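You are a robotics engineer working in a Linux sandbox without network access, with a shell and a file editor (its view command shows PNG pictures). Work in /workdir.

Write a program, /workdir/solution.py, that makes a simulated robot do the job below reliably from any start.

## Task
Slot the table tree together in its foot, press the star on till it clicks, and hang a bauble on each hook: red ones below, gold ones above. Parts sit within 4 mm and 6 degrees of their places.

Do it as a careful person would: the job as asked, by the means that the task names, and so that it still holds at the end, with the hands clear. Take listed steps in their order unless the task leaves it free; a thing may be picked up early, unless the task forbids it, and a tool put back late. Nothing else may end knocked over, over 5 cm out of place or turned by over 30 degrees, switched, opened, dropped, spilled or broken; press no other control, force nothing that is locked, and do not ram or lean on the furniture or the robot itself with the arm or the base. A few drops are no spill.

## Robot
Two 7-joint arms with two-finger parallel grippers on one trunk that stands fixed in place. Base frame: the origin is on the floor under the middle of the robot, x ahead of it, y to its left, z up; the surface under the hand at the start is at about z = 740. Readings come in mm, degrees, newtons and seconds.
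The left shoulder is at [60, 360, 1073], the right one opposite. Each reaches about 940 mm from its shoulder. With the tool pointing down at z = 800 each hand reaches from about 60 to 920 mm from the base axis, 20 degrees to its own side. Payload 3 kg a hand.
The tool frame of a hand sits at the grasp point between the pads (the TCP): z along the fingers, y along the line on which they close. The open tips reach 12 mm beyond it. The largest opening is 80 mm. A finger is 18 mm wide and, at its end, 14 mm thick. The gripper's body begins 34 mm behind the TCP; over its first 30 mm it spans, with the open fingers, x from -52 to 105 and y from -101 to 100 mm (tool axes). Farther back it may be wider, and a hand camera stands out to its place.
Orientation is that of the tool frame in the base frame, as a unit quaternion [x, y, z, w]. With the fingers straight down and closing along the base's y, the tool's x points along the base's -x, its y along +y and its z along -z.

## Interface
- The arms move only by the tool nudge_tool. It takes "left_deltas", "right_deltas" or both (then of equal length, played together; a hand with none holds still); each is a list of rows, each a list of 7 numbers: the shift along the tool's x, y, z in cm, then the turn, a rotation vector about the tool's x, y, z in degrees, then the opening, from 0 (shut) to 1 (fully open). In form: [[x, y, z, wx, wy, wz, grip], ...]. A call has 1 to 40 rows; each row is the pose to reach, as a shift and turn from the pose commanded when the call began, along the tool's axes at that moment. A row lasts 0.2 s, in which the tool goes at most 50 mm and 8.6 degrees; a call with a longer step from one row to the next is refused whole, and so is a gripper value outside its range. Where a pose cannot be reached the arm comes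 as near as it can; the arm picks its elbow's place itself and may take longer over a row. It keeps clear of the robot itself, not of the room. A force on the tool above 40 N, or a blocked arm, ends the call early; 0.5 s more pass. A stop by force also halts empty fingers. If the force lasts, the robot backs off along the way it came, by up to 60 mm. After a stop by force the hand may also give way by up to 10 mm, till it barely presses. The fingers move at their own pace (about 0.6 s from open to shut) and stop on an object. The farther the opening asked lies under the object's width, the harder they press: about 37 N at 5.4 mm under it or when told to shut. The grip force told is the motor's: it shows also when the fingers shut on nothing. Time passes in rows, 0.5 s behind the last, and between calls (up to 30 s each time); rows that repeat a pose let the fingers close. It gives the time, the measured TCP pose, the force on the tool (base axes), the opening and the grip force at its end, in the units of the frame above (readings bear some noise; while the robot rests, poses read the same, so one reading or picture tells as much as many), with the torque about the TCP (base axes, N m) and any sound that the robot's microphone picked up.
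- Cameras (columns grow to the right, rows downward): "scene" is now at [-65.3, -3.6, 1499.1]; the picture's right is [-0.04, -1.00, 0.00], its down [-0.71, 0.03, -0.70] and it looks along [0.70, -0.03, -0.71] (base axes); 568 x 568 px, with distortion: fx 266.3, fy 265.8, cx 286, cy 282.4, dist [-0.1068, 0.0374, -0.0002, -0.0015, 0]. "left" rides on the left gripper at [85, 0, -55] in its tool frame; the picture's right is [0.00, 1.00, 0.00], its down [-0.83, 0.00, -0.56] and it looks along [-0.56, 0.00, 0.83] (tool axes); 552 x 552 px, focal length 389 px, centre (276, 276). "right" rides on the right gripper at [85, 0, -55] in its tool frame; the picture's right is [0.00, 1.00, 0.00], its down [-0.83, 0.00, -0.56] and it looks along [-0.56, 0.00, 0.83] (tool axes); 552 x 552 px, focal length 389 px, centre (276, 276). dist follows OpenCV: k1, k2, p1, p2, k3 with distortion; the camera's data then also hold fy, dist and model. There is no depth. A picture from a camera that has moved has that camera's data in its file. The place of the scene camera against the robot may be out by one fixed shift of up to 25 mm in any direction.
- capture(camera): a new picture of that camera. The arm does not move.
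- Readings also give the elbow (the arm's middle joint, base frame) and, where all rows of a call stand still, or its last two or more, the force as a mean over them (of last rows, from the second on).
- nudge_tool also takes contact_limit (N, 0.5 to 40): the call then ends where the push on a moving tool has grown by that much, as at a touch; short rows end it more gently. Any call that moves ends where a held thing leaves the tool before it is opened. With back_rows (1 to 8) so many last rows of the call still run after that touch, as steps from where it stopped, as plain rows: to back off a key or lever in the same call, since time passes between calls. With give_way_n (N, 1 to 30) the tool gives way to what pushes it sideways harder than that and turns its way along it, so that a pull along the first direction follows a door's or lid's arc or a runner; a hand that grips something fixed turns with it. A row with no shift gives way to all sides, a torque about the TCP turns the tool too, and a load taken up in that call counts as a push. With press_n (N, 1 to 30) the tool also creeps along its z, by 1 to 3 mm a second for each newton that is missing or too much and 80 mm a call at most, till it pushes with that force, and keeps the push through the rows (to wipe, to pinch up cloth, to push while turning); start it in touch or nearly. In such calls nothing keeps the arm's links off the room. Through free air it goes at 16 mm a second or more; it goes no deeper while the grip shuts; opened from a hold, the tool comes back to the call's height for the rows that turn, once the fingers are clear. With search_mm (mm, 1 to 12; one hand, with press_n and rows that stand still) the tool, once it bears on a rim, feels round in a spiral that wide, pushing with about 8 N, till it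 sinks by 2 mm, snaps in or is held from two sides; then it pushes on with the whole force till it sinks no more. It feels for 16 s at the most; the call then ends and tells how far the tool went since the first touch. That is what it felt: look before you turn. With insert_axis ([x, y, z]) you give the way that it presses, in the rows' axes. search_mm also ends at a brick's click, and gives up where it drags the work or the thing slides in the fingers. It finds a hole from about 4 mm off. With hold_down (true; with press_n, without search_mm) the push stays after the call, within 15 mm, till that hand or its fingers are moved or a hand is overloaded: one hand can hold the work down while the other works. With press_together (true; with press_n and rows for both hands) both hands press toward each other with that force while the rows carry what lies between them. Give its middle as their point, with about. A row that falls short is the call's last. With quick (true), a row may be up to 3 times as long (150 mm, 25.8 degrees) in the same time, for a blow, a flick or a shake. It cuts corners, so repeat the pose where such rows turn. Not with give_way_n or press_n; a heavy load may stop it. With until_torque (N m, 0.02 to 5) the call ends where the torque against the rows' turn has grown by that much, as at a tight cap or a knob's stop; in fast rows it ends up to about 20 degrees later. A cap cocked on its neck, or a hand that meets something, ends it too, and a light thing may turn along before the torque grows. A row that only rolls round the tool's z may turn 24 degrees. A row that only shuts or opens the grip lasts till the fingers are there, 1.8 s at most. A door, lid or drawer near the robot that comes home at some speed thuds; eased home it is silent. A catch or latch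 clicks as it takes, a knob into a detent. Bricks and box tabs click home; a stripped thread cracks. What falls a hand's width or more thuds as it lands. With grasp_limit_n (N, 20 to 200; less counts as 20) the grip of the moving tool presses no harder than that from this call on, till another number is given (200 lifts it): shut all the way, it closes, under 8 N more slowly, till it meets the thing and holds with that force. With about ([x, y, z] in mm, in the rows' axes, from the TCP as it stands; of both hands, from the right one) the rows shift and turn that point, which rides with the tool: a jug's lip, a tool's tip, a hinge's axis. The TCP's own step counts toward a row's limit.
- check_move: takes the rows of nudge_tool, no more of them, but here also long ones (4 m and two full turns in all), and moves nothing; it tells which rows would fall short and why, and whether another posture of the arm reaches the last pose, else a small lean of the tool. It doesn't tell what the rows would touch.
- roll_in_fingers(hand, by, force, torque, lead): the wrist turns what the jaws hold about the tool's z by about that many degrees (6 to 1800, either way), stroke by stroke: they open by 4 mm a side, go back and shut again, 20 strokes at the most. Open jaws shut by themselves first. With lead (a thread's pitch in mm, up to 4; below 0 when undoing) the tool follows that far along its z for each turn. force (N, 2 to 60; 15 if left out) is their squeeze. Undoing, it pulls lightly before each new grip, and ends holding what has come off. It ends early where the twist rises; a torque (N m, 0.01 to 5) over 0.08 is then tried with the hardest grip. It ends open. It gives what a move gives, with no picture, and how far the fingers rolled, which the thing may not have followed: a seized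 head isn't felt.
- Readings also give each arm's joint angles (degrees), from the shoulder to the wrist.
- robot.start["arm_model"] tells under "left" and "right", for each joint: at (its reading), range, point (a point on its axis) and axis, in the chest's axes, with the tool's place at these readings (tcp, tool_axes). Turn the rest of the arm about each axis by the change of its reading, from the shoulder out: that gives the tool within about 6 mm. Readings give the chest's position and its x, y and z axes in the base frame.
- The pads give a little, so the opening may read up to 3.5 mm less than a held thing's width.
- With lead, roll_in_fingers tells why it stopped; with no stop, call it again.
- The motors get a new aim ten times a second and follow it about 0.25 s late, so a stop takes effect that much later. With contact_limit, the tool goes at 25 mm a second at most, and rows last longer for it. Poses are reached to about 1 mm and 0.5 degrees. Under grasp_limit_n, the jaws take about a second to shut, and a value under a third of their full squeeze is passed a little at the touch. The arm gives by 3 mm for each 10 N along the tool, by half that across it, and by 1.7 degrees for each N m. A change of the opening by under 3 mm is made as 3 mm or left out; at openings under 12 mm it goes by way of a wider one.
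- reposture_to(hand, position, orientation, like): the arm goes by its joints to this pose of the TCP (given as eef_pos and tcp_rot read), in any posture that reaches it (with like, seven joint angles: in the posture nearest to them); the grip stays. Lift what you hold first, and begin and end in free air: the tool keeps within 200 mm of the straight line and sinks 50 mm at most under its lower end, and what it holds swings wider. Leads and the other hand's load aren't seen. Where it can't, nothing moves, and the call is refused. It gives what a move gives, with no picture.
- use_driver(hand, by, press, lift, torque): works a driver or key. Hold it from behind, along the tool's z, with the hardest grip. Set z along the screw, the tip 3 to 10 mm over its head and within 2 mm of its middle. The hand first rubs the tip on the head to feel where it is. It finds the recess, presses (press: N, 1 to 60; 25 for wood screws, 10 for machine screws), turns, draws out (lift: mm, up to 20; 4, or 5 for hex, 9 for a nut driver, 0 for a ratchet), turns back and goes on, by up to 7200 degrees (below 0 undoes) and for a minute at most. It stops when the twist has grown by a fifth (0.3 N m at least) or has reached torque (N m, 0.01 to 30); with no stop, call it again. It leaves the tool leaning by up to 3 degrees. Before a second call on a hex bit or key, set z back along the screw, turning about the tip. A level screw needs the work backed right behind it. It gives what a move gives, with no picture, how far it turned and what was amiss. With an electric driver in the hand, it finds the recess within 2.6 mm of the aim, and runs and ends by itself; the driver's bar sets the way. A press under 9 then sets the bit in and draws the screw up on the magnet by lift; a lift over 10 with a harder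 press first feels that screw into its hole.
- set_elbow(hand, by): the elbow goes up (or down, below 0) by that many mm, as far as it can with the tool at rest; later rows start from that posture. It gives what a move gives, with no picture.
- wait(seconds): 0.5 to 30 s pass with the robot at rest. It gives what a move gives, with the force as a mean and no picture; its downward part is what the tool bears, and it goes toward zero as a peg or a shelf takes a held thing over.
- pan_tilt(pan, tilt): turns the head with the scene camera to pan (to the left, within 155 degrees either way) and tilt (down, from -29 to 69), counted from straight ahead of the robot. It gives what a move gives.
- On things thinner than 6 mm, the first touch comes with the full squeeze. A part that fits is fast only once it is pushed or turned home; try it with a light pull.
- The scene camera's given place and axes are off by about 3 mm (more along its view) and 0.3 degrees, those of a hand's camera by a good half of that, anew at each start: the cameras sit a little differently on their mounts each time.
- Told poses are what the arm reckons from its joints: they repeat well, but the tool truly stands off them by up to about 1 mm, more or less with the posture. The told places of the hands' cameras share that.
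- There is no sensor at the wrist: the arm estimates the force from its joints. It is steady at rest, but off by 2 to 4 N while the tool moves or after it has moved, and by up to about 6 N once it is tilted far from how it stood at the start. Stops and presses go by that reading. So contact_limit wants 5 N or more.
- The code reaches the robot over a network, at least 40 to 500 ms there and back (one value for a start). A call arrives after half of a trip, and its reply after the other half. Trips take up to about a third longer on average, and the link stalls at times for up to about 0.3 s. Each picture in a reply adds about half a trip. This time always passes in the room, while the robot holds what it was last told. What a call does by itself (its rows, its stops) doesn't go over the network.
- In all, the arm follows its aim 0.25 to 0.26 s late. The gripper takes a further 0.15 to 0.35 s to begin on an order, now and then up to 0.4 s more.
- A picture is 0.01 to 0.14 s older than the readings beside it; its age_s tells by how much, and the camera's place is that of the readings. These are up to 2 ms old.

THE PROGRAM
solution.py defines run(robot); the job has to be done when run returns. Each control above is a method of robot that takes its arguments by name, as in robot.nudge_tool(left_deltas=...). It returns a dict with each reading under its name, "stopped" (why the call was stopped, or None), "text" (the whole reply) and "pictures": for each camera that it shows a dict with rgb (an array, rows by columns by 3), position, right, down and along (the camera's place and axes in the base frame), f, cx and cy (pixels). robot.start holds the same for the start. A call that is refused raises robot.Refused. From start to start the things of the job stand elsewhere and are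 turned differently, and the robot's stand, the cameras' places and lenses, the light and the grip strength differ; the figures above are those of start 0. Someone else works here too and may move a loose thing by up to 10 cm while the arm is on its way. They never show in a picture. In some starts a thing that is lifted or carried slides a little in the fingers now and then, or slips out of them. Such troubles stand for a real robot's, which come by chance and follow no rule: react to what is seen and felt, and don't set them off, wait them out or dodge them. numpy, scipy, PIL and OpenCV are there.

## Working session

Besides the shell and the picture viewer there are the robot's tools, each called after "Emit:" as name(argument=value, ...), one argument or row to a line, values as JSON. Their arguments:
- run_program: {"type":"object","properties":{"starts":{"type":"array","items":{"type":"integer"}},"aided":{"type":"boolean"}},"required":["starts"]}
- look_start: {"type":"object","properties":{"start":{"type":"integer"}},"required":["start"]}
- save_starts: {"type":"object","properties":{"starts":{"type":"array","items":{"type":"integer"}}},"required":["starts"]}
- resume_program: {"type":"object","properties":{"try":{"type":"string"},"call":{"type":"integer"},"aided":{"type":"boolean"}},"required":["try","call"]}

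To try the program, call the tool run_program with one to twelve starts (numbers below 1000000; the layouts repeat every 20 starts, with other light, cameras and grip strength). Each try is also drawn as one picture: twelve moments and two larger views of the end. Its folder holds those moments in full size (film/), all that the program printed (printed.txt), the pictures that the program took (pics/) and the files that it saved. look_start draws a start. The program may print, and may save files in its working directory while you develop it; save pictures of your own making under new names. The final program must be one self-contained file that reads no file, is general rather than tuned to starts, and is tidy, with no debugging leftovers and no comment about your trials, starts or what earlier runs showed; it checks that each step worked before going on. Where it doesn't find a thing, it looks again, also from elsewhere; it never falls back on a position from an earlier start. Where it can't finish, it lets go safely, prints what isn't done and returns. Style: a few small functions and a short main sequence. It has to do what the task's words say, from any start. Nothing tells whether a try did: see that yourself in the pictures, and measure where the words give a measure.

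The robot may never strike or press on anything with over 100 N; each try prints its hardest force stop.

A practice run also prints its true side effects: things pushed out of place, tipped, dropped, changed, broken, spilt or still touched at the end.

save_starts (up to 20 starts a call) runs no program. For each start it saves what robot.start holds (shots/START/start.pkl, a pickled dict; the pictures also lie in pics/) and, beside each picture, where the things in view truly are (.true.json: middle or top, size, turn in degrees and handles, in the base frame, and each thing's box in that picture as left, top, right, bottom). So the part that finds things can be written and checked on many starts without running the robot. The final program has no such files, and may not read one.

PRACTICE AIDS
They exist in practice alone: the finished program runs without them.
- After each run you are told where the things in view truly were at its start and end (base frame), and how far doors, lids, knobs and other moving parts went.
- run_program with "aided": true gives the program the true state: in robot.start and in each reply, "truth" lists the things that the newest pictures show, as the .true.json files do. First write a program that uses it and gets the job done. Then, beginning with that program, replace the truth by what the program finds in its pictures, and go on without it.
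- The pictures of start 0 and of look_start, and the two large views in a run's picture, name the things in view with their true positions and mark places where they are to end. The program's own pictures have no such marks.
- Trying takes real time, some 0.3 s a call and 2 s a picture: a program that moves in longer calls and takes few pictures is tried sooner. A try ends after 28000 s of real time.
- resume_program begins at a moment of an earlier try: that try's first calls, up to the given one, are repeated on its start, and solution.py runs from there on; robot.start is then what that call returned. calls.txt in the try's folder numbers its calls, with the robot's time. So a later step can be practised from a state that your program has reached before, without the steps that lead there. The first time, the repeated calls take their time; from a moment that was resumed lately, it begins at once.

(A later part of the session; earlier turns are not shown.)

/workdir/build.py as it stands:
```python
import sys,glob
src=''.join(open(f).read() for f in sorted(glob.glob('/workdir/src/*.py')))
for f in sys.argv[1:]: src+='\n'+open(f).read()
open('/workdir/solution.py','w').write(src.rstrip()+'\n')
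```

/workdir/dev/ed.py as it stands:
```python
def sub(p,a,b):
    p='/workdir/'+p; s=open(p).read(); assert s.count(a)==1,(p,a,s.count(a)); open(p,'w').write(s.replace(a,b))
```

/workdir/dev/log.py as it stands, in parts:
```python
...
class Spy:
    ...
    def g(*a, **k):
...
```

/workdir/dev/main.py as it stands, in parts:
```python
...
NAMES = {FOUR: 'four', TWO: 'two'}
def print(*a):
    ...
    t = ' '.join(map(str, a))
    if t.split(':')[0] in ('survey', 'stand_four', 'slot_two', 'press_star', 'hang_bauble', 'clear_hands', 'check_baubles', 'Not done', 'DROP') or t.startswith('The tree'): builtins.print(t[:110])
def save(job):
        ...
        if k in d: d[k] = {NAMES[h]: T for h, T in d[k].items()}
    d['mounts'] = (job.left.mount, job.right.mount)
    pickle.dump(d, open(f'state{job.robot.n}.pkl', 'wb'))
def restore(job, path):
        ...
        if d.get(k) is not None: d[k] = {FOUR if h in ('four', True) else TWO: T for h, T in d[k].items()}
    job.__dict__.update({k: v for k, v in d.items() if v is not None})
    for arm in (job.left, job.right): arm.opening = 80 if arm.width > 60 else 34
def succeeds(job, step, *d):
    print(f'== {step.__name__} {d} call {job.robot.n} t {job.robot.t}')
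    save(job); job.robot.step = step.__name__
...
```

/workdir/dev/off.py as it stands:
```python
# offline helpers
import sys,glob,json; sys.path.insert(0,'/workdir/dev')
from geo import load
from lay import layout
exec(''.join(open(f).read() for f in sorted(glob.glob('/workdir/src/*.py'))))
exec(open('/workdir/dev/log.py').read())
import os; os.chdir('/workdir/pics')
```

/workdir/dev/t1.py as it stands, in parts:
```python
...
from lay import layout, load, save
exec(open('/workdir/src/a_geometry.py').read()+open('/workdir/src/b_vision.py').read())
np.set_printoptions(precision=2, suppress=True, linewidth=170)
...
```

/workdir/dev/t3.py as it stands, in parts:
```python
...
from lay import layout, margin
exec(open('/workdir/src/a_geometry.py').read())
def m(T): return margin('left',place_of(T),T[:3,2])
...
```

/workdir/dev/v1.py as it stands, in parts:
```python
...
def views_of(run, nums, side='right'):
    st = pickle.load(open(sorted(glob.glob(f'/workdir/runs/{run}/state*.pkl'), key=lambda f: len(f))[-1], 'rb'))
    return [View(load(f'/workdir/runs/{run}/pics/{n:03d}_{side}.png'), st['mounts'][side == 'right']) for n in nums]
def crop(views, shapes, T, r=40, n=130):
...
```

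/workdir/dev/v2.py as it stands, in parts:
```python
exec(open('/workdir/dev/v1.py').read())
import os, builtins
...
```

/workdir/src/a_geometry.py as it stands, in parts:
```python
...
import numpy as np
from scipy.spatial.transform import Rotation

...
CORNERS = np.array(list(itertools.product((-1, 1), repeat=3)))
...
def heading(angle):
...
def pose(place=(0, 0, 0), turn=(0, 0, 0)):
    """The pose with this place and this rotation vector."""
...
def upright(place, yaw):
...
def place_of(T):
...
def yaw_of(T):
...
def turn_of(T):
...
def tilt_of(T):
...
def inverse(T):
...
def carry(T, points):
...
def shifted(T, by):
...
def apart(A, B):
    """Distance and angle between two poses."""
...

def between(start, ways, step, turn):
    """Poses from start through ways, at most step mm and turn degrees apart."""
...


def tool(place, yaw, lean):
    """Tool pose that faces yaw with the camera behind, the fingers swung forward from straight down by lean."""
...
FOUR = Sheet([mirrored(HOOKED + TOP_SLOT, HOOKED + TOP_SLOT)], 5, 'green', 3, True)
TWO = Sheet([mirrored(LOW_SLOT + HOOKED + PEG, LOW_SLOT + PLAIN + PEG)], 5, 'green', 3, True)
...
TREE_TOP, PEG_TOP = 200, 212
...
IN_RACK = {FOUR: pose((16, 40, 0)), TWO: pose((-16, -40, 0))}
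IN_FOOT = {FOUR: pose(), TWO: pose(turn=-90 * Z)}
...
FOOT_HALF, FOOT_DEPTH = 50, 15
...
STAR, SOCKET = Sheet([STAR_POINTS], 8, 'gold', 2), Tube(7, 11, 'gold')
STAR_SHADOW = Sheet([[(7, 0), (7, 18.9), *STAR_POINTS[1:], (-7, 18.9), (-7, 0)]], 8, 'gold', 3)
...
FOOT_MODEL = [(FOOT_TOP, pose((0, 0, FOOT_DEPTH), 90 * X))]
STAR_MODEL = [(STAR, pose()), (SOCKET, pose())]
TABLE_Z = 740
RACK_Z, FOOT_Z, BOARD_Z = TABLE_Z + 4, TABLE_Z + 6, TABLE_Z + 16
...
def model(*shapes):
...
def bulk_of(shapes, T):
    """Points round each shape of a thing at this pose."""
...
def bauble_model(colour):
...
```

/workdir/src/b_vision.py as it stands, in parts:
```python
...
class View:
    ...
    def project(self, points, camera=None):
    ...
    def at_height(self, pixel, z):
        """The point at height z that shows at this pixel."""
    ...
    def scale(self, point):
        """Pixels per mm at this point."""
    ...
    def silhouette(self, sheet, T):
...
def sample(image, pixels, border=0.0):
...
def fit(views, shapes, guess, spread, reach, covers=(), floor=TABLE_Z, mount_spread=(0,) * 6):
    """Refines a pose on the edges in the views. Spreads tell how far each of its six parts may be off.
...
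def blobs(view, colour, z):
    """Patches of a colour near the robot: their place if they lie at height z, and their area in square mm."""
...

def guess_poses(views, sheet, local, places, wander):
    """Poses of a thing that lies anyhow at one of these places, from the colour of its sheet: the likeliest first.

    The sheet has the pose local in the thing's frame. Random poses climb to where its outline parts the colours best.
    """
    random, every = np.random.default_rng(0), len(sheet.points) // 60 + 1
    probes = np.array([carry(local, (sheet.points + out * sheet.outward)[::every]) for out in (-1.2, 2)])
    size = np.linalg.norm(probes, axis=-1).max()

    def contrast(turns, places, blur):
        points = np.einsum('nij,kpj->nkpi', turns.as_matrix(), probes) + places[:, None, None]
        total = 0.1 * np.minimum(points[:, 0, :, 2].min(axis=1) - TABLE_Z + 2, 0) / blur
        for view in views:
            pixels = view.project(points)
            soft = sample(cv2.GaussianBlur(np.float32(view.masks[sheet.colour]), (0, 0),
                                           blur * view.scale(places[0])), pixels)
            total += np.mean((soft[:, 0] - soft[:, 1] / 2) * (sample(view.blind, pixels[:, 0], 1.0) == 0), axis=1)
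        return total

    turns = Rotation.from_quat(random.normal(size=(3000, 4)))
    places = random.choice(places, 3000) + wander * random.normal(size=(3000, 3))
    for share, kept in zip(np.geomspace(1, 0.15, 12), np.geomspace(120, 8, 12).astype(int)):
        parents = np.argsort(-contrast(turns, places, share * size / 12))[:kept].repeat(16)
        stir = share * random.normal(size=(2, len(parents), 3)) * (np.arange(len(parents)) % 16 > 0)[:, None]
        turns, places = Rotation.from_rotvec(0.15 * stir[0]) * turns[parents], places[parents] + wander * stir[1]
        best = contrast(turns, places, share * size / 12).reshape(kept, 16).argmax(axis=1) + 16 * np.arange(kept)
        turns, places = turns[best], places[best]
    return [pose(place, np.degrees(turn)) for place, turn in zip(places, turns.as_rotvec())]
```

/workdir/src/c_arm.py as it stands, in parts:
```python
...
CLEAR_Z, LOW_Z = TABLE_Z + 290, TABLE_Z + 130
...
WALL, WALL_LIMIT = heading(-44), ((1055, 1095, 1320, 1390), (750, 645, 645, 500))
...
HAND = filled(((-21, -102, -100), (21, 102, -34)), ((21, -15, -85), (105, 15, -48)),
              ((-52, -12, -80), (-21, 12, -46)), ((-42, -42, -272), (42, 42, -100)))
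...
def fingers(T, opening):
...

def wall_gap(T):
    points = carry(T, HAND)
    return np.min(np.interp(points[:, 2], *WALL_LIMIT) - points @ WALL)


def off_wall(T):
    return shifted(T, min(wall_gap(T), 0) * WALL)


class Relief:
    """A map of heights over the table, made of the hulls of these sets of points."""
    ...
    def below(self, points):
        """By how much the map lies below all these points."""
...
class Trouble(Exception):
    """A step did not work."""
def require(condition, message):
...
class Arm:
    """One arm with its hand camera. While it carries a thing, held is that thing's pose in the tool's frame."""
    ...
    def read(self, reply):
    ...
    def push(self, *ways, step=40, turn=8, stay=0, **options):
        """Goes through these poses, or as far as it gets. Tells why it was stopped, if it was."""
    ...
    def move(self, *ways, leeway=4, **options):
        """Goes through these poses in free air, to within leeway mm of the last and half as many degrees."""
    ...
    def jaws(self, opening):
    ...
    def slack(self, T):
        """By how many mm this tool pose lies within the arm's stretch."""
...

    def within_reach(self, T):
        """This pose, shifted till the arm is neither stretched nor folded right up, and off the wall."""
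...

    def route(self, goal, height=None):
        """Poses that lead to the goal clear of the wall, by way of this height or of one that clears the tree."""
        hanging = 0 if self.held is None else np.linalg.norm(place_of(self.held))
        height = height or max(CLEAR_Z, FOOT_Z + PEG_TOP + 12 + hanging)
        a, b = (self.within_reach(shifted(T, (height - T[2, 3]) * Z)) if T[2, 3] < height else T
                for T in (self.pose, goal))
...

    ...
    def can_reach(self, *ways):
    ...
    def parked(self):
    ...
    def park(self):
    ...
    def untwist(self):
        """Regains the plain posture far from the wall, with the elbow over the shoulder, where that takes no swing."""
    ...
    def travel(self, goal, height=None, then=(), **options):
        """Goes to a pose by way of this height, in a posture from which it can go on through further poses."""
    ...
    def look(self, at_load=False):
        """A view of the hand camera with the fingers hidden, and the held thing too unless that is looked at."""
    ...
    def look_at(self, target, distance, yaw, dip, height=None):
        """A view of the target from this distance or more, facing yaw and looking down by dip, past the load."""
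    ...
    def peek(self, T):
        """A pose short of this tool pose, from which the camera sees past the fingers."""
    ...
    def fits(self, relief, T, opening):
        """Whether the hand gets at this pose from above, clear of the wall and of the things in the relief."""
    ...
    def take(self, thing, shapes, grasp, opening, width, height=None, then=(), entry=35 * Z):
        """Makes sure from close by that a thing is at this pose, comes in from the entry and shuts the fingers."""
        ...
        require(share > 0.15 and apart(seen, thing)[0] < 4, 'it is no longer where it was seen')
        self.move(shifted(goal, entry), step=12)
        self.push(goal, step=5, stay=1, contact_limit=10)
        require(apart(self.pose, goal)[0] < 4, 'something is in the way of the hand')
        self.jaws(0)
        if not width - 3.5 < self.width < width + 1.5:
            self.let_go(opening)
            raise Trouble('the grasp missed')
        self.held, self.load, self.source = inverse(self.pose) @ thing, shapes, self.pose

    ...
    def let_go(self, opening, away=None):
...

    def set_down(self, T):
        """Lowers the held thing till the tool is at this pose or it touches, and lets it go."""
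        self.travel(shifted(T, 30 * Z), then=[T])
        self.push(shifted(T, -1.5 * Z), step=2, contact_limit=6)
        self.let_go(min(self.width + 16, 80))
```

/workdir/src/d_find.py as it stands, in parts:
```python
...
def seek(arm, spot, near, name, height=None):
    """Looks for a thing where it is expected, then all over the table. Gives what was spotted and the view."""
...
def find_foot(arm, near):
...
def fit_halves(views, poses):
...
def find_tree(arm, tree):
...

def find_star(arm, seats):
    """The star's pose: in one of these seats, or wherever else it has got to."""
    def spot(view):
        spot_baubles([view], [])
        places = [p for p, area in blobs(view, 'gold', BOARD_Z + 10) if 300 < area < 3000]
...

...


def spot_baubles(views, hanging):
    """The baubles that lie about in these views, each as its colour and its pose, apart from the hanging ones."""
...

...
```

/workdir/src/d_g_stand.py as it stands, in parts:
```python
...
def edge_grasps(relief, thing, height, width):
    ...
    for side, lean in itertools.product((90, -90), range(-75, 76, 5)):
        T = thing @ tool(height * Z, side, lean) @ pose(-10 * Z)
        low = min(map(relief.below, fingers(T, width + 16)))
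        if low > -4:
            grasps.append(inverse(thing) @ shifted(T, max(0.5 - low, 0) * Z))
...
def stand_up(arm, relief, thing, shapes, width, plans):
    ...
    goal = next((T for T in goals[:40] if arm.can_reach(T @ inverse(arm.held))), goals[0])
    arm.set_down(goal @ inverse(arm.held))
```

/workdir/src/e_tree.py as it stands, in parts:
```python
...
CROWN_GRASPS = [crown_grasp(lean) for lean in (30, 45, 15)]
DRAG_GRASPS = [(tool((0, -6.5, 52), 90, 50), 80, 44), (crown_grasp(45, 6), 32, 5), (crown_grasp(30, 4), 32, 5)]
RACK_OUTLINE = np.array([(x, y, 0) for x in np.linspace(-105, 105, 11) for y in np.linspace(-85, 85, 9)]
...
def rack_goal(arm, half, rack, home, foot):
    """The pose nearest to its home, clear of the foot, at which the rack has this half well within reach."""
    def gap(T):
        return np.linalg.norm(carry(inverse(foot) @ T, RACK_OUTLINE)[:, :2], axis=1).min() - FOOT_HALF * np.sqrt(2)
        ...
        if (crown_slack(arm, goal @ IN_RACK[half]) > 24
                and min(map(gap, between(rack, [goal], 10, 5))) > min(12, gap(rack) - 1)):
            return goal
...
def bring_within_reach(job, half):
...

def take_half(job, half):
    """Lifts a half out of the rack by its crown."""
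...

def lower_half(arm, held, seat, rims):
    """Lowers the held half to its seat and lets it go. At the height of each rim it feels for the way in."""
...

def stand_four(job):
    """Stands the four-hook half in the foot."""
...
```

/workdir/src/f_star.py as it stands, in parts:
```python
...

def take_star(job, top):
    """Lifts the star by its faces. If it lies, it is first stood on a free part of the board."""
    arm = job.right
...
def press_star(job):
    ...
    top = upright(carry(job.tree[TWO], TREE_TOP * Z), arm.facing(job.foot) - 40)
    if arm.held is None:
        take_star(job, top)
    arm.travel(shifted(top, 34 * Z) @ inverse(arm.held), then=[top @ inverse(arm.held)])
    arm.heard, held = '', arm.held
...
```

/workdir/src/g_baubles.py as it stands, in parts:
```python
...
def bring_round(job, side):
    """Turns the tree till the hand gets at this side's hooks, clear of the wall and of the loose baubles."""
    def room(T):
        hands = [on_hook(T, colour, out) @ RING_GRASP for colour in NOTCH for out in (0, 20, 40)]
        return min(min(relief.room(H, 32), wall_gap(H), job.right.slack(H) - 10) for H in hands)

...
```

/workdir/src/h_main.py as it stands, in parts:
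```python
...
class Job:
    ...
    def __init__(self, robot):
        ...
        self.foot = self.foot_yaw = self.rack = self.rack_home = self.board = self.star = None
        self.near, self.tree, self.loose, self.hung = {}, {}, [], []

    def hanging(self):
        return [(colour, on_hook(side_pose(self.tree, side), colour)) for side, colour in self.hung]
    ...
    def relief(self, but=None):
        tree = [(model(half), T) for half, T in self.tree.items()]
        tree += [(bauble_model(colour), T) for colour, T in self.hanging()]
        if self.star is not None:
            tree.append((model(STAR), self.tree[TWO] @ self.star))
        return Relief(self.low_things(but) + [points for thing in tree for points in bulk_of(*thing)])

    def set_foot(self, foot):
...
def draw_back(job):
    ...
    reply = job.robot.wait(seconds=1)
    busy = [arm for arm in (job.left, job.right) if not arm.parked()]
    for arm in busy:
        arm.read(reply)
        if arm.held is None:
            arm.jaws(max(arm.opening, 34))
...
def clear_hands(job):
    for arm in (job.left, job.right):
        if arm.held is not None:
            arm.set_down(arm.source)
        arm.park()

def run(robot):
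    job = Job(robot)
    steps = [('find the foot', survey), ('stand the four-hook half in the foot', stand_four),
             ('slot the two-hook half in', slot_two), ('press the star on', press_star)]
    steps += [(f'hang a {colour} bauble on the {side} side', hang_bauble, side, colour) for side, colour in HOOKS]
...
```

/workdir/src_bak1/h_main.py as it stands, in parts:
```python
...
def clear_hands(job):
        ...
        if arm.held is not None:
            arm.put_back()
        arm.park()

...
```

View /workdir/pics/tmp.png

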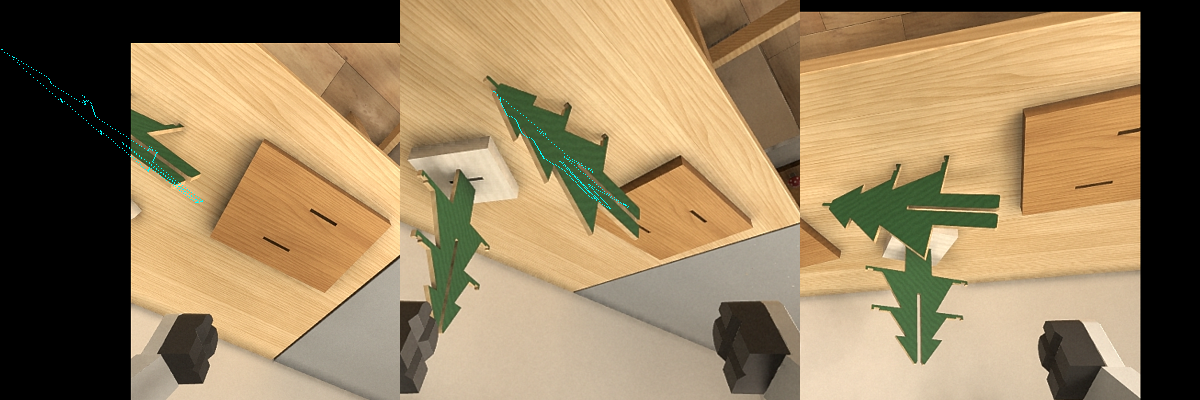

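```bash
cd /workdir && cat > /tmp/e3.py <<'E'
s=open('/workdir/src/b_vision.py').read()
a=s.index('def guess_poses')
s=s[:a]+'''def guess_poses(views, sheet, local, places, wander):
    """Poses of a thing that lies anyhow at one of these places, from the colour of its sheet: the likeliest first.

    The sheet has the pose local in the thing's frame. Random poses climb to where its outline parts the colours best.
    """
    random, every = np.random.default_rng(0), len(sheet.points) // 60 + 1
    size = np.linalg.norm(carry(local, sheet.points), axis=-1).max()

    def contrast(turns, places, share):
        blur, depth = share * size / 12, max(1, share * np.ptp(sheet.points[:, 2]) / 30)
        probes = [carry(local, (sheet.points + out * depth * sheet.outward)[::every]) for out in (-1.2, 2)]
        points = np.einsum('nij,kpj->nkpi', turns.as_matrix(), probes) + places[:, None, None]
        total = 0.1 * np.minimum(points[:, 0, :, 2].min(axis=1) - TABLE_Z + 2, 0) / blur
        for view in views:
            pixels = view.project(points)
            soft = sample(cv2.GaussianBlur(np.float32(view.masks[sheet.colour]), (0, 0),
                                           blur * view.scale(places[0])), pixels)
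            edge = soft[:, 0] - soft[:, 1] * (1 if wander else 0.5)
            total += np.mean(edge * (sample(view.blind, pixels[:, 0], 1.0) == 0), axis=1)
        return total

    turns = Rotation.from_quat(random.normal(size=(3000, 4)))
    places = random.choice(places, 3000) + wander * random.normal(size=(3000, 3))
    for share, kept in zip(np.geomspace(1, 0.15, 12), np.geomspace(120, 8, 12).astype(int)):
        parents = np.argsort(-contrast(turns, places, share))[:kept].repeat(16)
        stir = share * random.normal(size=(2, len(parents), 3)) * (np.arange(len(parents)) % 16 > 0)[:, None]
        turns, places = Rotation.from_rotvec(0.15 * stir[0]) * turns[parents], places[parents] + wander * stir[1]
        best = contrast(turns, places, share).reshape(kept, 16).argmax(axis=1) + 16 * np.arange(kept)
        turns, places = turns[best], places[best]
    return [pose(place, np.degrees(turn)) for place, turn in zip(places, turns.as_rotvec())]


'''
open('/workdir/src/b_vision.py','w').write(s)
E
python /tmp/e3.py; python dev/v2.py | tail -1; for r in 031_start2 031_start3 031_start9; do ls runs/$r/pics/*.png | tail -8 | xargs -n1 basename | tr '\n' ' '; grep -h "tree half" runs/$r/*.txt | tail -1 | cut -c1-100; done; cat dev/drops.py | head -40
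```

```text
[691.8 154.7 837.1] yaw 47.3 tilt [140.9   0. ] [621.8  78.9 813.1] 0.9313593539703903 0.9171135425567627
104_right.png 107_right.png 117_right.png 120_right.png 130_right.png 133_right.png 140_left.png 143_left.png 106_right.png 116_right.png 120_right.png 129_right.png 140_right.png 143_right.png 150_left.png 153_left.png 110_right.png 113_right.png 123_right.png 126_right.png 136_right.png 139_right.png 146_left.png 149_left.png def run(robot):
    robot = Spy(robot); robot.verbose = True
    rng = np.random.default_rng(int(abs(robot.start['left_eef_pos'][0] * 100)))
    job = Job(robot); survey(job)
    def drop(arm, by):
        s = rng.uniform(0.15, 0.8)
        arm.move(shifted(arm.pose, 20 * Z), shifted(arm.pose, 20 * Z + s * by), step=25)
        print('DROP', show(arm.pose @ arm.held)); p = place_of(arm.pose @ arm.held) * (1, 1, 0) + TABLE_Z * Z
        arm.jaws(14 if arm.width < 10 else 30); arm.held = None; arm.read(robot.wait(seconds=2))
        return p
    for half in (FOUR, TWO):
        try:
            arm = job.left
            found = find_in_rack(arm, IN_RACK, job.near['rack'], job.foot) if half is FOUR else found
            T = found[half]
            if half is FOUR: T = T @ pose(turn=180 * round(wrap(225 - yaw_of(T)) / 180) * Z)
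            grasp = max(CROWN_GRASPS[:2], key=lambda g: min(arm.slack(T @ g), 20))
            arm.take(T, model(half), grasp, 32, 5)
            p = drop(arm, 135 * Z + 45 * T[:3, 0])
            for turn in (-25, 25): arm.look_at(p, 450, arm.facing(pose(p)) + turn, 58); print('VIEW', robot.n)
        except Trouble as t: print('trouble', t)
    job.left.go_home()
    arm = job.right
    star = find_star(arm, job.near['board']); star = star @ pose(turn=180 * round(wrap(45 - yaw_of(star)) / 180) * Z)
    arm.take(star, model(STAR, SOCKET), STAR_GRASP, 32, 8)
    drop(arm, 100 * Z)
    for colour in ('red', 'gold', 'red'):
        try:
            baubles = find_baubles(arm, colour, job.near['board'], [])
            T = min([T @ pose(turn=180 * round(wrap(30 - yaw_of(T)) / 180) * Z) for k, T in baubles if k == colour], key=lambda T: place_of(T) @ T[:3, 0])
            arm.take(T, bauble_model(colour), RING_GRASP, 34, 20, LOW_Z)
            drop(arm, 100 * Z)
        except Trouble as t: print('trouble', t)
    p = job.near['board'][0]
    for turn in (-25, 25): arm.look_at(p, 350, arm.facing(pose(p)) + turn, 58); print('VIEW', robot.n)
    arm.go_home(); arm = job.left
    for turn in (-25, 25): arm.look_at(p, 350, arm.facing(pose(p)) + turn, 58); print('VIEW', robot.n)
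    import pickle; pickle.dump({'mounts': (job.left.mount, job.right.mount), 'foot': job.foot}, open('state.pkl', 'wb'))
```

```bash
cd /workdir && cat > dev/v3.py <<'E'
exec(open('/workdir/dev/v1.py').read())
import os, builtins, re
P=builtins.print
def groups(run, key, n=2, side='right'):
    fs=sorted(int(f[:3]) for f in os.listdir(f'/workdir/runs/{run}/pics') if f.endswith(side+'.png'))[1:]
    k=0; out=[]
    for l in open(f'/workdir/runs/{run}/log.txt'):
        if 'capture' in l and side in l: k+=1
        if l.startswith('  '+key): out.append((fs[k-n:k], l.strip()))
    return out
src=open('/workdir/src/b_vision.py').read(); src=src[src.index('def guess_poses'):]
for w in (0.5,0.75,1):
    exec(src.replace('(1 if wander else 0.5)',str(w)))
    up=[];odd=[]
    for run in ('038_start38','038_start33','039_start22','039_start23'):
        for nums,l in groups(run,'spot_baubles')[:16 if run[1]=='8' else 22]:
            if len(l)<20: continue
            for c,T in spot_baubles(views_of(run,nums),[]):
                if abs(T[2,3]-766.3)<1.6 and T[0,3]<600 and (run,c)!=('038_start38','x'): up.append(tilt_of(T))
                elif T[0,3]<600: odd.append(f'{c[0]}{place_of(T).round()}{T[:3,2].round(1)}')
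    up=np.array(up); P(w,len(up),'bad',(up>5).sum(),np.sort(up)[-8:]); P('  ',' '.join(odd)[:900])
E
python dev/v3.py | grep -v "^  spot"
```

```text
0.5 194 bad 8 [ 61.9  62.6  87.9 103.9 106.6 107.2 110.8 147.5]
   r[553. -46. 753.][ 0.2 -0.9 -0.3] r[553. -46. 754.][ 0.1 -1.  -0.2] r[552. -46. 754.][ 0.2 -1.  -0.3] r[553. -46. 754.][ 0.1 -1.  -0.2] r[553. -47. 753.][ 0.2 -0.9 -0.3] r[ 514. -129.  768.][-0.  0.  1.] g[ 460. -102.  768.][-0. -0.  1.] g[540. -74. 768.][-0. -0.  1.] g[ 488. -183.  768.][-0.  0.  1.] g[ 488. -183.  768.][-0.  0.  1.] g[540. -74. 768.][-0.  0.  1.] r[553. -42. 753.][-0.1  1.  -0.3] g[ 441. -134.  769.][-0.6  0.8 -0.3] r[553. -43. 753.][-0.1  1.  -0.2] g[ 441. -135.  769.][-0.6  0.8 -0.3] r[551. -42. 755.][-0.1  1.  -0.2] g[ 441. -133.  769.][-0.6  0.8 -0.3] r[553. -42. 752.][-0.1  1.  -0.2] g[ 441. -134.  769.][-0.6  0.8 -0.3] r[552. -44. 759.][-0.1  1.  -0.3] r[554. -43. 752.][-0.2  1.  -0.2] g[ 441. -134.  769.][-0.6  0.8 -0.3] r[553. -44. 758.][-0.1  1.  -0.3] r[554. -43. 752.][-0.1  1.  -0.2] r[552. -43. 754.][-0.1  1.  -0.3] g[ 441. -134.  769.][-0.6  0.8 -0.3] r[49
0.75 194 bad 6 [  2.9   3.4  53.7  61.9  62.7 103.6 106.5 107.2]
   r[553. -46. 753.][ 0.2 -0.9 -0.3] r[553. -46. 754.][ 0.1 -1.  -0.2] r[552. -46. 754.][ 0.2 -0.9 -0.3] r[553. -46. 754.][ 0.1 -1.  -0.2] r[553. -47. 753.][ 0.2 -0.9 -0.3] r[ 514. -129.  768.][-0.  0.  1.] g[ 460. -102.  768.][-0. -0.  1.] g[540. -74. 768.][-0. -0.  1.] g[ 488. -183.  768.][-0.  0.  1.] g[ 488. -183.  768.][-0.  0.  1.] g[540. -74. 768.][-0.  0.  1.] r[553. -42. 753.][-0.1  1.  -0.3] g[ 441. -134.  769.][-0.6  0.8 -0.3] r[553. -43. 753.][-0.1  1.  -0.2] g[ 441. -135.  769.][-0.6  0.8 -0.3] r[551. -42. 755.][-0.1  1.  -0.2] g[ 441. -133.  769.][-0.6  0.8 -0.3] r[553. -42. 752.][-0.1  1.  -0.2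] g[ 441. -134.  769.][-0.6  0.8 -0.3] r[552. -44. 759.][-0.1  1.  -0.3] r[554. -43. 752.][-0.2  1.  -0.2] g[ 441. -134.  769.][-0.6  0.7 -0.3] r[553. -44. 758.][-0.1  1.  -0.3] r[554. -43. 752.][-0.1  1.  -0.2] r[552. -43. 754.][-0.1  1.  -0.3] g[ 441. -134.  769.][-0.6  0.8 -0.3] r[49
1 194 bad 6 [  3.    3.5  53.6  61.9  62.7 106.6 107.1 139.4]
   r[553. -46. 753.][ 0.2 -0.9 -0.3] r[553. -46. 754.][ 0.1 -1.  -0.3] r[552. -46. 754.][ 0.2 -0.9 -0.3] r[553. -46. 754.][ 0.1 -1.  -0.2] r[553. -47. 753.][ 0.2 -0.9 -0.3] r[ 514. -129.  768.][-0.  0.  1.] g[ 460. -102.  768.][-0. -0.  1.] g[540. -74. 768.][-0.  0.  1.] g[ 488. -183.  768.][-0.  0.  1.] g[ 488. -183.  768.][-0.  0.  1.] g[540. -74. 768.][-0.  0.  1.] r[553. -42. 753.][-0.1  1.  -0.3] g[ 441. -134.  769.][-0.6  0.8 -0.3] r[553. -43. 753.][-0.1  1.  -0.2] g[ 441. -135.  769.][-0.6  0.8 -0.3] r[551. -42. 755.][-0.1  1.  -0.2] g[ 441. -133.  769.][-0.6  0.8 -0.3] r[553. -42. 752.][-0.1  1.  -0.2] g[ 441. -134.  769.][-0.6  0.8 -0.3] r[552. -45. 759.][-0.1  1.  -0.3] r[554. -43. 752.][-0.1  1.  -0.2] g[ 441. -134.  769.][-0.6  0.8 -0.3] r[553. -44. 758.][-0.1  1.  -0.3] r[554. -43. 752.][-0.1  1.  -0.2] r[552. -43. 754.][-0.1  1.  -0.3] g[ 441. -134.  769.][-0.6  0.8 -0.3] r[49
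```

```bash
cd /workdir && cat > /tmp/e4.py <<'E'
exec(open('/workdir/dev/ed.py').read())
sub('src/b_vision.py','''            edge = soft[:, 0] - soft[:, 1] * (1 if wander else 0.5)
            total += np.mean(edge * (sample(view.blind, pixels[:, 0], 1.0) == 0), axis=1)
''','''            total += np.mean((soft[:, 0] - soft[:, 1]) * (sample(view.blind, pixels[:, 0], 1.0) == 0), axis=1)
''')
sub('src/a_geometry.py','from scipy.spatial.transform','from scipy.spatial import KDTree\nfrom scipy.spatial.transform')
sub('src/a_geometry.py','''def between(''','''def gap(a, b):
    """The least distance between two sets of points."""
    return KDTree(a).query(b)[0].min()


def between(''')
# arm
sub('src/c_arm.py','''def wall_gap(T):
    points = carry(T, HAND)
    return np.min(np.interp(points[:, 2], *WALL_LIMIT) - points @ WALL)


def off_wall(T):
    return shifted(T, min(wall_gap(T), 0) * WALL)


''','''def whole_hand(T):
    return np.vstack([carry(T, HAND), *fingers(T, 50)])


''')
s=open('/workdir/src/c_arm.py').read()
s=s.replace('off_wall(T)','self.off_wall(T)').replace('wall_gap(T)','self.wall_gap(T)')
open('/workdir/src/c_arm.py','w').write(s)
sub('src/c_arm.py','''    def within_reach(self, T):''','''    def cargo(self):
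        """Points round the held thing, in the tool's frame."""
        return np.zeros((1, 3)) if self.held is None else np.vstack(bulk_of(self.load, self.held))

    def wall_gap(self, T):
        points = carry(T, np.vstack([HAND, self.cargo()]))
        return np.min(np.interp(points[:, 2], *WALL_LIMIT) - points @ WALL)

    def off_wall(self, T):
        return shifted(T, min(self.wall_gap(T), 0) * WALL)

    def within_reach(self, T):''')
sub('src/c_arm.py','''        hanging = 0 if self.held is None else np.linalg.norm(place_of(self.held))
        height = height or max(CLEAR_Z, FOOT_Z + PEG_TOP + 12 + hanging)
''','''        height = height or max(CLEAR_Z, FOOT_Z + PEG_TOP + 10 + np.linalg.norm(self.cargo(), axis=1).max())
''')
sub('src/c_arm.py','''        return [self.off_wall(T) for T in between(self.pose, [a, *map(self.within_reach, level[:-1]), b, goal], 44, 8)]
''','''        return list(map(self.off_wall, between(self.pose, [a, *map(self.within_reach, level[:-1]), b, goal], 44, 8)))
''')
sub('src/c_arm.py','''        self.move(shifted(goal, entry), step=12)
        self.push(goal, step=5''','''        self.move(shifted(goal, entry), step=12)
        self.shut_on(thing, shapes, grasp, width)

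    def shut_on(self, thing, shapes, grasp, width):
        goal, opening = thing @ grasp, self.opening
        self.push(goal, step=5''')
sub('src/c_arm.py','inverse(self.pose) @ thing, shapes, self.pose','inverse(self.pose) @ thing, shapes, thing')
sub('src/c_arm.py','''    def set_down(self, T):
        """Lowers the held thing till the tool is at this pose or it touches, and lets it go."""
        self.travel(shifted(T, 30 * Z), then=[T])
        self.push(shifted(T, -1.5 * Z), step=2, contact_limit=6)
        self.let_go(min(self.width + 16, 80))
''','''    def set_down(self, thing):
        """Lowers the held thing till it is at this pose or touches, and lets it go."""
        T = thing @ inverse(self.held)
        self.travel(shifted(T, 40 * Z), then=[T])
        self.push(shifted(T, -1.5 * Z), step=2, contact_limit=6)
        self.let_go(min(self.width + 16, 80))

    def put_back(self):
        if self.held is not None:
            self.set_down(self.source)
''')
sub('src/d_g_stand.py','arm.set_down(goal @ inverse(arm.held))','arm.set_down(goal)')
sub('src/d_g_stand.py','''@ pose(-10 * Z)
        low = min(map(relief.below, fingers(T, width + 16)))
        if low > -4:''','''@ pose(-5 * Z)
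        low = min(map(relief.below, fingers(T, width + 16)))
        if low > -9:''')
sub('src/g_baubles.py','wall_gap(H)','job.right.wall_gap(H)')
sub('src/g_baubles.py','''    arm = job.right
    job.tree = find_tree(arm, job.tree)
    if not hangs(arm.look(), job.tree, side, colour):
        if arm.held is None:
            take_bauble(job, side, colour)
''','''    arm = job.right
    arm.put_back()
    job.tree = find_tree(arm, job.tree)
    if not hangs(arm.look(), job.tree, side, colour):
        take_bauble(job, side, colour)
''')
sub('src/f_star.py','''    arm = job.right
    job.tree = find_tree(arm, job.tree)
''','''    arm = job.right
    arm.put_back()
    job.tree = find_tree(arm, job.tree)
''')
sub('src/f_star.py','''    if arm.held is None:
        take_star(job, top)
''','''    take_star(job, top)
''')
sub('src/h_main.py','''        if arm.held is not None:
            arm.set_down(arm.source)
''','''        arm.put_back()
''')
sub('src/h_main.py','''    busy = [arm for arm in (job.left, job.right) if not arm.parked()]
    for arm in busy:
        arm.read(reply)
''','''    busy = [arm for arm in (job.left, job.right) if not arm.parked()]
    for arm in sorted(busy, key=lambda arm: arm.held is not None):
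        arm.read(reply)
''')
sub('src/h_main.py',"self.near, self.tree, self.loose, self.hung = {}, {}, [], []","self.near, self.tree, self.lifted, self.loose, self.hung = {}, {}, [], [], []")
sub('src/h_main.py','''    def hanging(self):''','''    def standing(self):
        """Poses of the halves in the foot, or before that of the one that waits in the rack."""
        return self.tree or ({} if self.rack is None else {TWO: self.rack @ IN_RACK[TWO]})

    def hanging(self):''')
sub('src/h_main.py','''        tree = [(model(half), T) for half, T in self.tree.items()]
        tree += [(bauble_model(colour), T) for colour, T in self.hanging()]
        if self.star is not None:
            tree.append((model(STAR), self.tree[TWO] @ self.star))
        return Relief(self.low_things(but) + [points for thing in tree for points in bulk_of(*thing)])
''','''        things = self.low_things(but)
        for half, T in self.standing().items():
            things += list(carry(T, half.points[:, None] + CORNERS * (1, 4, 0)))
        for colour, T in self.hanging():
            things += bulk_of(bauble_model(colour), T)
        return Relief(things if self.star is None else things + bulk_of(STAR_MODEL, self.tree[TWO] @ self.star))
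''')
sub('src/h_main.py',"""('stand the four-hook half in the foot', stand_four),
             ('slot the two-hook half in', slot_two), ""","""('stand the four-hook half in the foot', slot_half, FOUR),
             ('slot the two-hook half in', slot_half, TWO), """)
# finder
s=open('/workdir/src/d_find.py').read()
a=s.index('def find_star'); b=s.index('def spot_baubles')
s=s[:a]+'''def find_anyhow(arm, name, shapes, sheet, middle, near, hide):
    """The pose of a thing that may have fallen anyhow. Hide marks in a view what else has its colour."""
    def spot(view):
        hide(view)
        patches = [view.project(p) for p, area in blobs(view, sheet.colour, BOARD_Z) if area > middle ** 2 / 3]
        rays = [[view.at_height(pixel, z) for z in (TABLE_Z + 5, BOARD_Z + 5, BOARD_Z + middle)] for pixel in patches]
        shares = [spot_anyhow([view], shapes, sheet, middle, places)[1] for places in rays]
        return rays[np.argmax(shares)] if max(shares, default=0) > 0.5 else None

    places, view = seek(arm, spot, near, name)
    views = two_views(arm, np.mean(places, axis=0), 120 + 2.7 * middle)
    for other in views:
        hide(other)
    T, share = spot_anyhow([view] + views, shapes, sheet, middle, places)
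    require(share > 0.45, f'the {name} does not show clearly')
    return T


def find_half(arm, half, others, near):
    def hide(view):
        for other, T in fit_halves([view], others)[0].items():
            view.blind |= cv2.dilate(view.silhouette(other, T), np.ones((9, 9)))

    return find_anyhow(arm, 'tree half', model(half), half, 100, near, hide)


def find_star(arm, seats):
    """The star's pose: in one of these seats, or wherever else it has got to."""
    for seat in seats:
        star, share, _ = fit(two_views(arm, carry(seat, 30 * Z), 200), STAR_MODEL, seat, (4, 4, 1, 1, 1, 6), 5)
        if share > 0.55:
            return star
    near = [place_of(seats[0])]
    return find_anyhow(arm, 'star', STAR_MODEL, STAR_SHADOW, 30, near, lambda view: spot_baubles([view], []))


'''+s[b:]
open('/workdir/src/d_find.py','w').write(s)
# tree
s=open('/workdir/src/e_tree.py').read()
s=s.replace("    def gap(T):","    def room(T):").replace("min(map(gap, between(rack, [goal], 10, 5))) > min(12, gap(rack) - 1)","min(map(room, between(rack, [goal], 10, 5))) > min(12, room(rack) - 1)")
a=s.index('def take_half'); b=s.index('def lower_half'); c=s.index('def stand_four')
s=s[:a]+'''def pinches(half):
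    """Grasps on the faces of a half, all round it."""
    grasps = [pose(turn=side * Z) @ tool((x, 0, z), 180, lean) @ pose(turn=flip * Z) for (x, z), lean, side, flip
              in itertools.product(PINCH_SPOTS, range(0, 181, 30), (0, 180), (0, 180))]
    return [grasp for grasp in grasps if gap(carry(grasp, HAND), half.points) > 11]


def hands_clear(a, b):
    return gap(whole_hand(a), whole_hand(b)) > 22


def half_grasps(job, half, found, crowns):
    """Ways to take a half, each an arm, the half's pose, a grasp and its width: the left hand on the crown first."""
    sides = [found, found @ pose(turn=180 * Z)] if half is FOUR else [found]
    for T, grasp in itertools.product(sorted(sides, key=lambda T: -T[:3, 0] @ heading(225)), crowns):
        yield job.left, T, grasp, 5
    others = [(grasp, 5) for grasp in pinches(half)]
    others += [(grasp, 44) for grasp in edge_grasps(job.relief(), found, 48, 44)]
    for grasp, width in sorted(others, key=lambda other: (found @ other[0])[2, 2]):
        yield job.left, found, grasp, width
        if hands_clear(grasp, crowns[0]):
            yield job.right, found, grasp, width


def take_half(job, half, crowns):
    """Lifts a half out of the rack, or from wherever it has fallen."""
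    if half in job.lifted:
        found = find_half(job.left, half, job.standing(), [(place_of(job.rack) + place_of(job.foot)) / 2])
    else:
        found = bring_within_reach(job, half)
    relief = job.relief()
    points = carry(found, half.points)
    rise, outline = max(25, 10 - relief.below(points)), Relief([points])
    for arm, T, grasp, width in half_grasps(job, half, found, crowns):
        start, opening = T @ grasp, min(width + 27, 60)
        if (arm.fits(relief, start, opening) and outline.room(arm.peek(start), opening) > 0
                and arm.can_reach(start, shifted(start, rise * Z))):
            job.left.park() if arm is job.right else None
            arm.take(T, model(half), grasp, opening, width, entry=-35 * start[:3, 2])
            job.lifted.append(half)
            arm.move(shifted(start, rise * Z), step=6)
            return arm.move(arm.within_reach(shifted(start, max(rise, 160) * Z + 45 * heading(225))), step=25)
    raise Trouble('the hands do not get at the half')


def hand_over(giver, taker, grasps):
    """Passes the held half to the other hand, which takes it in one of these grasps."""
    def strain(arm, T):
        return apart(tool((0, 0, 0), arm.middle_yaw, 45), T)[1] ** 2

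    own, back = inverse(giver.held), pose(-130 * Z)
    plans = itertools.product(MEETINGS, [grasp for grasp in grasps if hands_clear(own, grasp)])
    plans = sorted(plans, key=lambda plan: strain(giver, plan[0] @ own) + strain(taker, plan[0] @ plan[1]))
    giver.park()
    for T, grasp in plans[:40]:
        if giver.can_reach(T @ own, T @ own @ back) and taker.can_reach(T @ grasp @ back, T @ grasp):
            giver.travel(T @ own, step=25, turn=6)
            taker.opening = 32
            taker.move(*taker.route(T @ grasp @ back))
            taker.shut_on(T, giver.load, grasp, 5)
            taker.source = giver.source
            giver.let_go(giver.width + 24, away=-130 * giver.pose[:3, 2])
            return giver.park()
    raise Trouble('the hands do not meet')


def inspect_half(job, half):
    """Holds the half up short of the foot, where the other hand's camera sees how it lies in the fingers."""
    left, right, held = job.left, job.right, job.left.held
    left.travel(tool(place_of(job.foot) + 130 * heading(150) + 400 * Z, -30, 15), step=25, turn=6)
    view = right.look_at(carry(left.pose @ held, 100 * Z), 340, 60, 5)
    right.park()
    guesses = [shifted(left.pose, -z * Z) @ pose(turn=turn * Y) @ held for z in (0, 12, 24) for turn in (0, -12, 12)]
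    seen, share, _ = max((fit([view], model(half), T, (4, 3, 4, 0.5, 4, 0.5), 10) for T in guesses),
                         key=lambda fitted: fitted[1])
    require(share > 0.45, 'the half does not show in the hand')
    pinch, slip = place_of(inverse(held)), inverse(left.pose @ held) @ seen
    slide = (carry(slip, pinch) - pinch) * (1, 0, 1)
    left.held = held @ pose(pinch + slide * (np.abs(slide) > 3.5), turn_of(slip) * Y) @ pose(-pinch)


def fetch_half(job, half):
    """Gets a half into the left hand by its crown, by way of the right hand if it is held otherwise."""
    def by_crown():
        return any(np.all(np.less(apart(inverse(left.held), grasp), (9, 14))) for grasp in crowns)

    left, right = job.left, job.right
    crowns = [grasp for grasp in CROWN_GRASPS if left.slack(job.foot @ IN_FOOT[half] @ grasp) > 8]
    require(crowns, 'the foot is out of reach')
    if left.held is None and right.held is None:
        take_half(job, half, crowns)
    for _ in range(3):
        if right.held is not None:
            hand_over(right, left, crowns)
        if by_crown():
            inspect_half(job, half)
            if by_crown():
                return
        hand_over(left, right, [grasp for grasp in pinches(half) if hands_clear(grasp, crowns[0])])
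    raise Trouble('the half does not sit well in the hand')


'''+s[b:c]+'''def sight_foot(job):
    """Looks past the held half whether the foot, or the four-hook half in it, still stands where it did."""
    view = job.left.look()
    if not job.tree:
        foot, share, _ = fit([view], FOOT_MODEL, job.foot, (3, 3, 0, 0, 0, 2), 4)
        if share < 0.6 or apart(foot, job.foot)[0] > 2.5 or apart(foot, job.foot)[1] > 2:
            job.set_foot(find_foot(job.left, [place_of(job.foot)]))
        return
    tree, share = fit_halves([view], job.tree)
    if share < 0.55 or apart(tree[FOUR], job.tree[FOUR])[0] > 2.5:
        job.tree = find_tree(job.left, job.tree)
    four = job.tree[FOUR]
    job.foot = upright((*carry(four, 100 * Z)[:2], four[2, 3]), yaw_of(four))


def slot_half(job, half):
    """Slides a half down into the foot: the four-hook half by itself, and the two-hook half over that."""
    arm, rims = job.left, [FOOT_DEPTH] if half is FOUR else [TREE_TOP, TREE_TOP / 2, FOOT_DEPTH]
    fetch_half(job, half)
    held = arm.held
    sight_foot(job)
    seat = job.foot @ IN_FOOT[half]
    arm.travel(shifted(seat, (rims[0] + 30) * Z) @ inverse(held), then=[seat @ inverse(held)], step=25, turn=6)
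    lower_half(arm, held, seat, rims)
    job.tree = find_tree(arm, {**job.tree, half: seat})
    arm.untwist()
    arm.park()


'''
s=s.replace('''DRAG_GRASPS =''','''PINCH_SPOTS = [(19, 175), (30, 135), (42, 80), (13, 14)]
MEETINGS = [pose((480, 60, 1100), turn) @ pose(-110 * Z)
            for turn in Rotation.from_quat(np.random.default_rng(0).normal(size=(400, 4))).as_rotvec(degrees=True)]
DRAG_GRASPS =''')
s=s.replace('''            job.left.park() if arm is job.right else None
''','''            if arm is job.right:
                job.left.park()
''')
open('/workdir/src/e_tree.py','w').write(s)
sub('dev/main.py',"'stand_four', 'slot_two'","'slot_half'")
sub('dev/main.py',"    d['mounts']","    d['lifted'] = [NAMES[h] for h in d['lifted']]\n    d['mounts']")
sub('dev/main.py',"    job.__dict__.update","    d['lifted'] = [FOUR if h == 'four' else TWO for h in d.get('lifted', [])]\n    job.__dict__.update")
sub('dev/main.py',"{step.__name__} {d} call","{step.__name__} {[NAMES.get(x, x) for x in d]} call")
E
python /tmp/e4.py && cat > dev/v4.py <<'E'
exec(open('/workdir/dev/v1.py').read())
import builtins; P=builtins.print
for half in (FOUR,TWO):
    ps=pinches(half); P(len(ps), sum(hands_clear(g,CROWN_GRASPS[0]) for g in ps))
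    ok=[g for g in ps if hands_clear(g,CROWN_GRASPS[0])]
    P(sorted({(round(g[0,3]),round(g[2,3]),round(np.degrees(np.arccos(-g[2,2])))) for g in ps}))
    P('ok',sorted({(round(g[0,3]),round(g[2,3]),round(np.degrees(np.arccos(-g[2,2])))) for g in ok}))
    P('partners',[sum(hands_clear(g,h) for h in ok) for g in ps[::2]])
    P('edge',[sum(hands_clear(tool(48*Z,s,l)@pose(-10*Z),h) for h in ok) for s in (90,-90) for l in range(-75,76,15)])
E
python dev/v4.py
```

```text
20 12
[(-19, 175, 30), (-19, 175, 60), (-13, 14, 120), (-13, 14, 150), (-13, 14, 180), (13, 14, 120), (13, 14, 150), (13, 14, 180), (19, 175, 30), (19, 175, 60)]
ok [(-13, 14, 120), (-13, 14, 150), (-13, 14, 180), (13, 14, 120), (13, 14, 150), (13, 14, 180)]
partners [np.int64(12), np.int64(12), np.int64(12), np.int64(12), np.int64(0), np.int64(0), np.int64(0), np.int64(0), np.int64(0), np.int64(0)]
edge [np.int64(0), np.int64(10), np.int64(10), np.int64(10), np.int64(10), np.int64(10), np.int64(10), np.int64(10), np.int64(10), np.int64(0), np.int64(0), np.int64(0), np.int64(10), np.int64(10), np.int64(10), np.int64(10), np.int64(10), np.int64(10), np.int64(10), np.int64(10), np.int64(0), np.int64(0)]
31 21
[(-42, 80, 60), (-42, 80, 90), (-42, 80, 120), (-30, 135, 60), (-30, 135, 90), (-19, 175, 30), (-19, 175, 60), (-19, 175, 90), (-13, 14, 120), (-13, 14, 150), (-13, 14, 180), (13, 14, 120), (13, 14, 150), (13, 14, 180), (19, 175, 30), (19, 175, 60)]
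ok [(-42, 80, 60), (-42, 80, 90), (-42, 80, 120), (-30, 135, 60), (-30, 135, 90), (-13, 14, 120), (-13, 14, 150), (-13, 14, 180), (13, 14, 120), (13, 14, 150), (13, 14, 180)]
partners [np.int64(21), np.int64(14), np.int64(21), np.int64(12), np.int64(13), np.int64(12), np.int64(11), np.int64(11), np.int64(9), np.int64(7), np.int64(9), np.int64(0), np.int64(9), np.int64(3), np.int64(8), np.int64(6)]
edge [np.int64(0), np.int64(10), np.int64(10), np.int64(10), np.int64(10), np.int64(10), np.int64(10), np.int64(10), np.int64(10), np.int64(0), np.int64(0), np.int64(0), np.int64(10), np.int64(10), np.int64(10), np.int64(10), np.int64(10), np.int64(10), np.int64(10), np.int64(10), np.int64(0), np.int64(0)]
```

```bash
cd /workdir && cat > /tmp/e5.py <<'E'
exec(open('/workdir/dev/ed.py').read())
sub('src/e_tree.py',"PINCH_SPOTS = [(19, 175), (30, 135), (42, 80), (13, 14)]","PINCH_SPOTS = [(19, 175), (30, 135), (48, 130), (42, 80), (62, 71), (13, 14)]")
sub('src/e_tree.py','''    return [grasp for grasp in grasps if gap(carry(grasp, HAND), half.points) > 11]
''','''    return [grasp for grasp in grasps if gap(carry(grasp, HAND), half.points) > 11
            and cv2.pointPolygonTest(np.float32(half.loops[0][:, ::2]), (grasp[0, 3], grasp[2, 3]), True) > 1.5]
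''')
sub('src/e_tree.py','''def half_grasps(''','''def relays(half):
    """Grasps that leave the crown free for the other hand."""
    return [grasp for grasp in pinches(half) if hands_clear(grasp, CROWN_GRASPS[0])]


def half_grasps(''')
sub('src/e_tree.py','''    others = [(grasp, 5) for grasp in pinches(half)]
''','''    others, seconds = [(grasp, 5) for grasp in pinches(half)], relays(half)
''')
sub('src/e_tree.py','''        yield job.left, found, grasp, width
        if hands_clear(grasp, crowns[0]):
            yield job.right, found, grasp, width
''','''        for arm, after in ((job.left, seconds), (job.right, crowns)):
            if any(hands_clear(grasp, second) for second in after):
                yield arm, found, grasp, width
''')
sub('src/e_tree.py',"hand_over(left, right, [grasp for grasp in pinches(half) if hands_clear(grasp, crowns[0])])","hand_over(left, right, relays(half))")
E
python /tmp/e5.py && python dev/v4.py | sed 's/np.int64//g; s/[()]//g' | cut -c1-330
cat > dev/sab.py <<'E'
import os, sys
_rng = np.random.default_rng(int.from_bytes(os.urandom(4), 'little'))
SAB = dict(SAB_PLAN(_rng))   # (taker, n) -> (push number, fraction)
_push, _take, _st = Arm.push, Arm.take, {'n': {}, 'k': 0, 'plan': None}
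def take(self, thing, shapes, grasp, opening, width, *a, **k):
    _take(self, thing, shapes, grasp, opening, width, *a, **k)
    who = sys._getframe(1).f_code.co_name
    if who == 'take_half': who = NAMES[shapes[0][0]]
    _st['n'][who] = _st['n'].get(who, 0) + 1
    _st['k'], _st['plan'] = 0, SAB.get((who, _st['n'][who]))
def push(self, *ways, **kw):
    if self.held is not None and self.opening == 0 and _st['plan'] and apart(self.pose, ways[-1])[0] > 10:
        _st['k'] += 1
        if _st['k'] == _st['plan'][0]:
            poses = between(self.pose, ways, kw.get('step', 40), kw.get('turn', 8))[:36]; frac = _st['plan'][1]; _st['plan'] = None
            n = int(len(poses) * frac); poses = (poses + [poses[-1]] * 4)[:n + 4]
            rows = self.rows(poses)
            for row in rows[self.side + '_deltas'][n:]: row[6] = (self.width + 9) / 80
            T = poses[min(n + 2, len(poses) - 1)] @ self.held
            self.read(self.robot.nudge_tool(**rows))
            print(f'DROP: {self.robot.step} call {self.robot.n} from {place_of(T)}')
            self.held = None; self.opening = self.width
            _push(self, shifted(self.pose, 30 * Z), stay=2); self.jaws(0)
            return 'the held thing left the tool'
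    return _push(self, *ways, **kw)
Arm.push, Arm.take = push, take
E
cat > dev/plan2.py <<'E'
def SAB_PLAN(r):
    yield (r.choice(['four', 'two']), 1), (r.choice([1, 2, 2, 2]), r.uniform(0, 0.8))
def press_star(job): raise SystemExit
def _run(robot, _r=_run):
    try: _r(robot)
    except SystemExit: builtins.print('halves done')
E
python build.py dev/log.py dev/main.py dev/plan2.py dev/sab.py
```

```text
42 27
[-62, 71, 60, -62, 71, 90, -62, 71, 120, -62, 71, 150, -48, 130, 30, -48, 130, 60, -48, 130, 90, -19, 175, 30, -19, 175, 60, -13, 14, 120, -13, 14, 150, -13, 14, 180, 13, 14, 120, 13, 14, 150, 13, 14, 180, 19, 175, 30, 19, 175, 60, 48, 130, 30, 48, 130, 60, 48, 130, 90, 62, 71, 60, 62, 71, 90, 62, 71, 120, 62, 71, 150]
ok [-62, 71, 60, -62, 71, 90, -62, 71, 120, -62, 71, 150, -48, 130, 30, -48, 130, 60, -48, 130, 90, -13, 14, 120, -13, 14, 150, -13, 14, 180, 13, 14, 120, 13, 14, 150, 13, 14, 180, 62, 71, 90, 62, 71, 120, 62, 71, 150]
partners [27, 20, 24, 17, 25, 22, 15, 20, 13, 22, 17, 10, 15, 9, 15, 11, 9, 11, 11, 10, 10]
edge [0, 10, 10, 10, 10, 10, 10, 10, 10, 0, 3, 0, 10, 10, 10, 10, 10, 10, 10, 10, 0, 3]
42 25
[-42, 80, 60, -42, 80, 90, -42, 80, 120, -30, 135, 60, -30, 135, 90, -19, 175, 30, -19, 175, 60, -19, 175, 90, -13, 14, 120, -13, 14, 150, -13, 14, 180, 13, 14, 120, 13, 14, 150, 13, 14, 180, 19, 175, 30, 19, 175, 60, 48, 130, 30, 48, 130, 60, 48, 130, 90, 62, 71, 60, 62, 71, 90, 62, 71, 120, 62, 71, 150]
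ok [-42, 80, 60, -42, 80, 90, -42, 80, 120, -30, 135, 60, -30, 135, 90, -13, 14, 120, -13, 14, 150, -13, 14, 180, 13, 14, 120, 13, 14, 150, 13, 14, 180, 62, 71, 90, 62, 71, 120, 62, 71, 150]
partners [25, 18, 22, 16, 17, 16, 15, 20, 18, 13, 10, 8, 20, 18, 16, 9, 7, 9, 10, 9, 9]
edge [0, 10, 10, 10, 10, 10, 10, 10, 10, 0, 0, 0, 10, 10, 10, 10, 10, 10, 10, 10, 0, 0]
```

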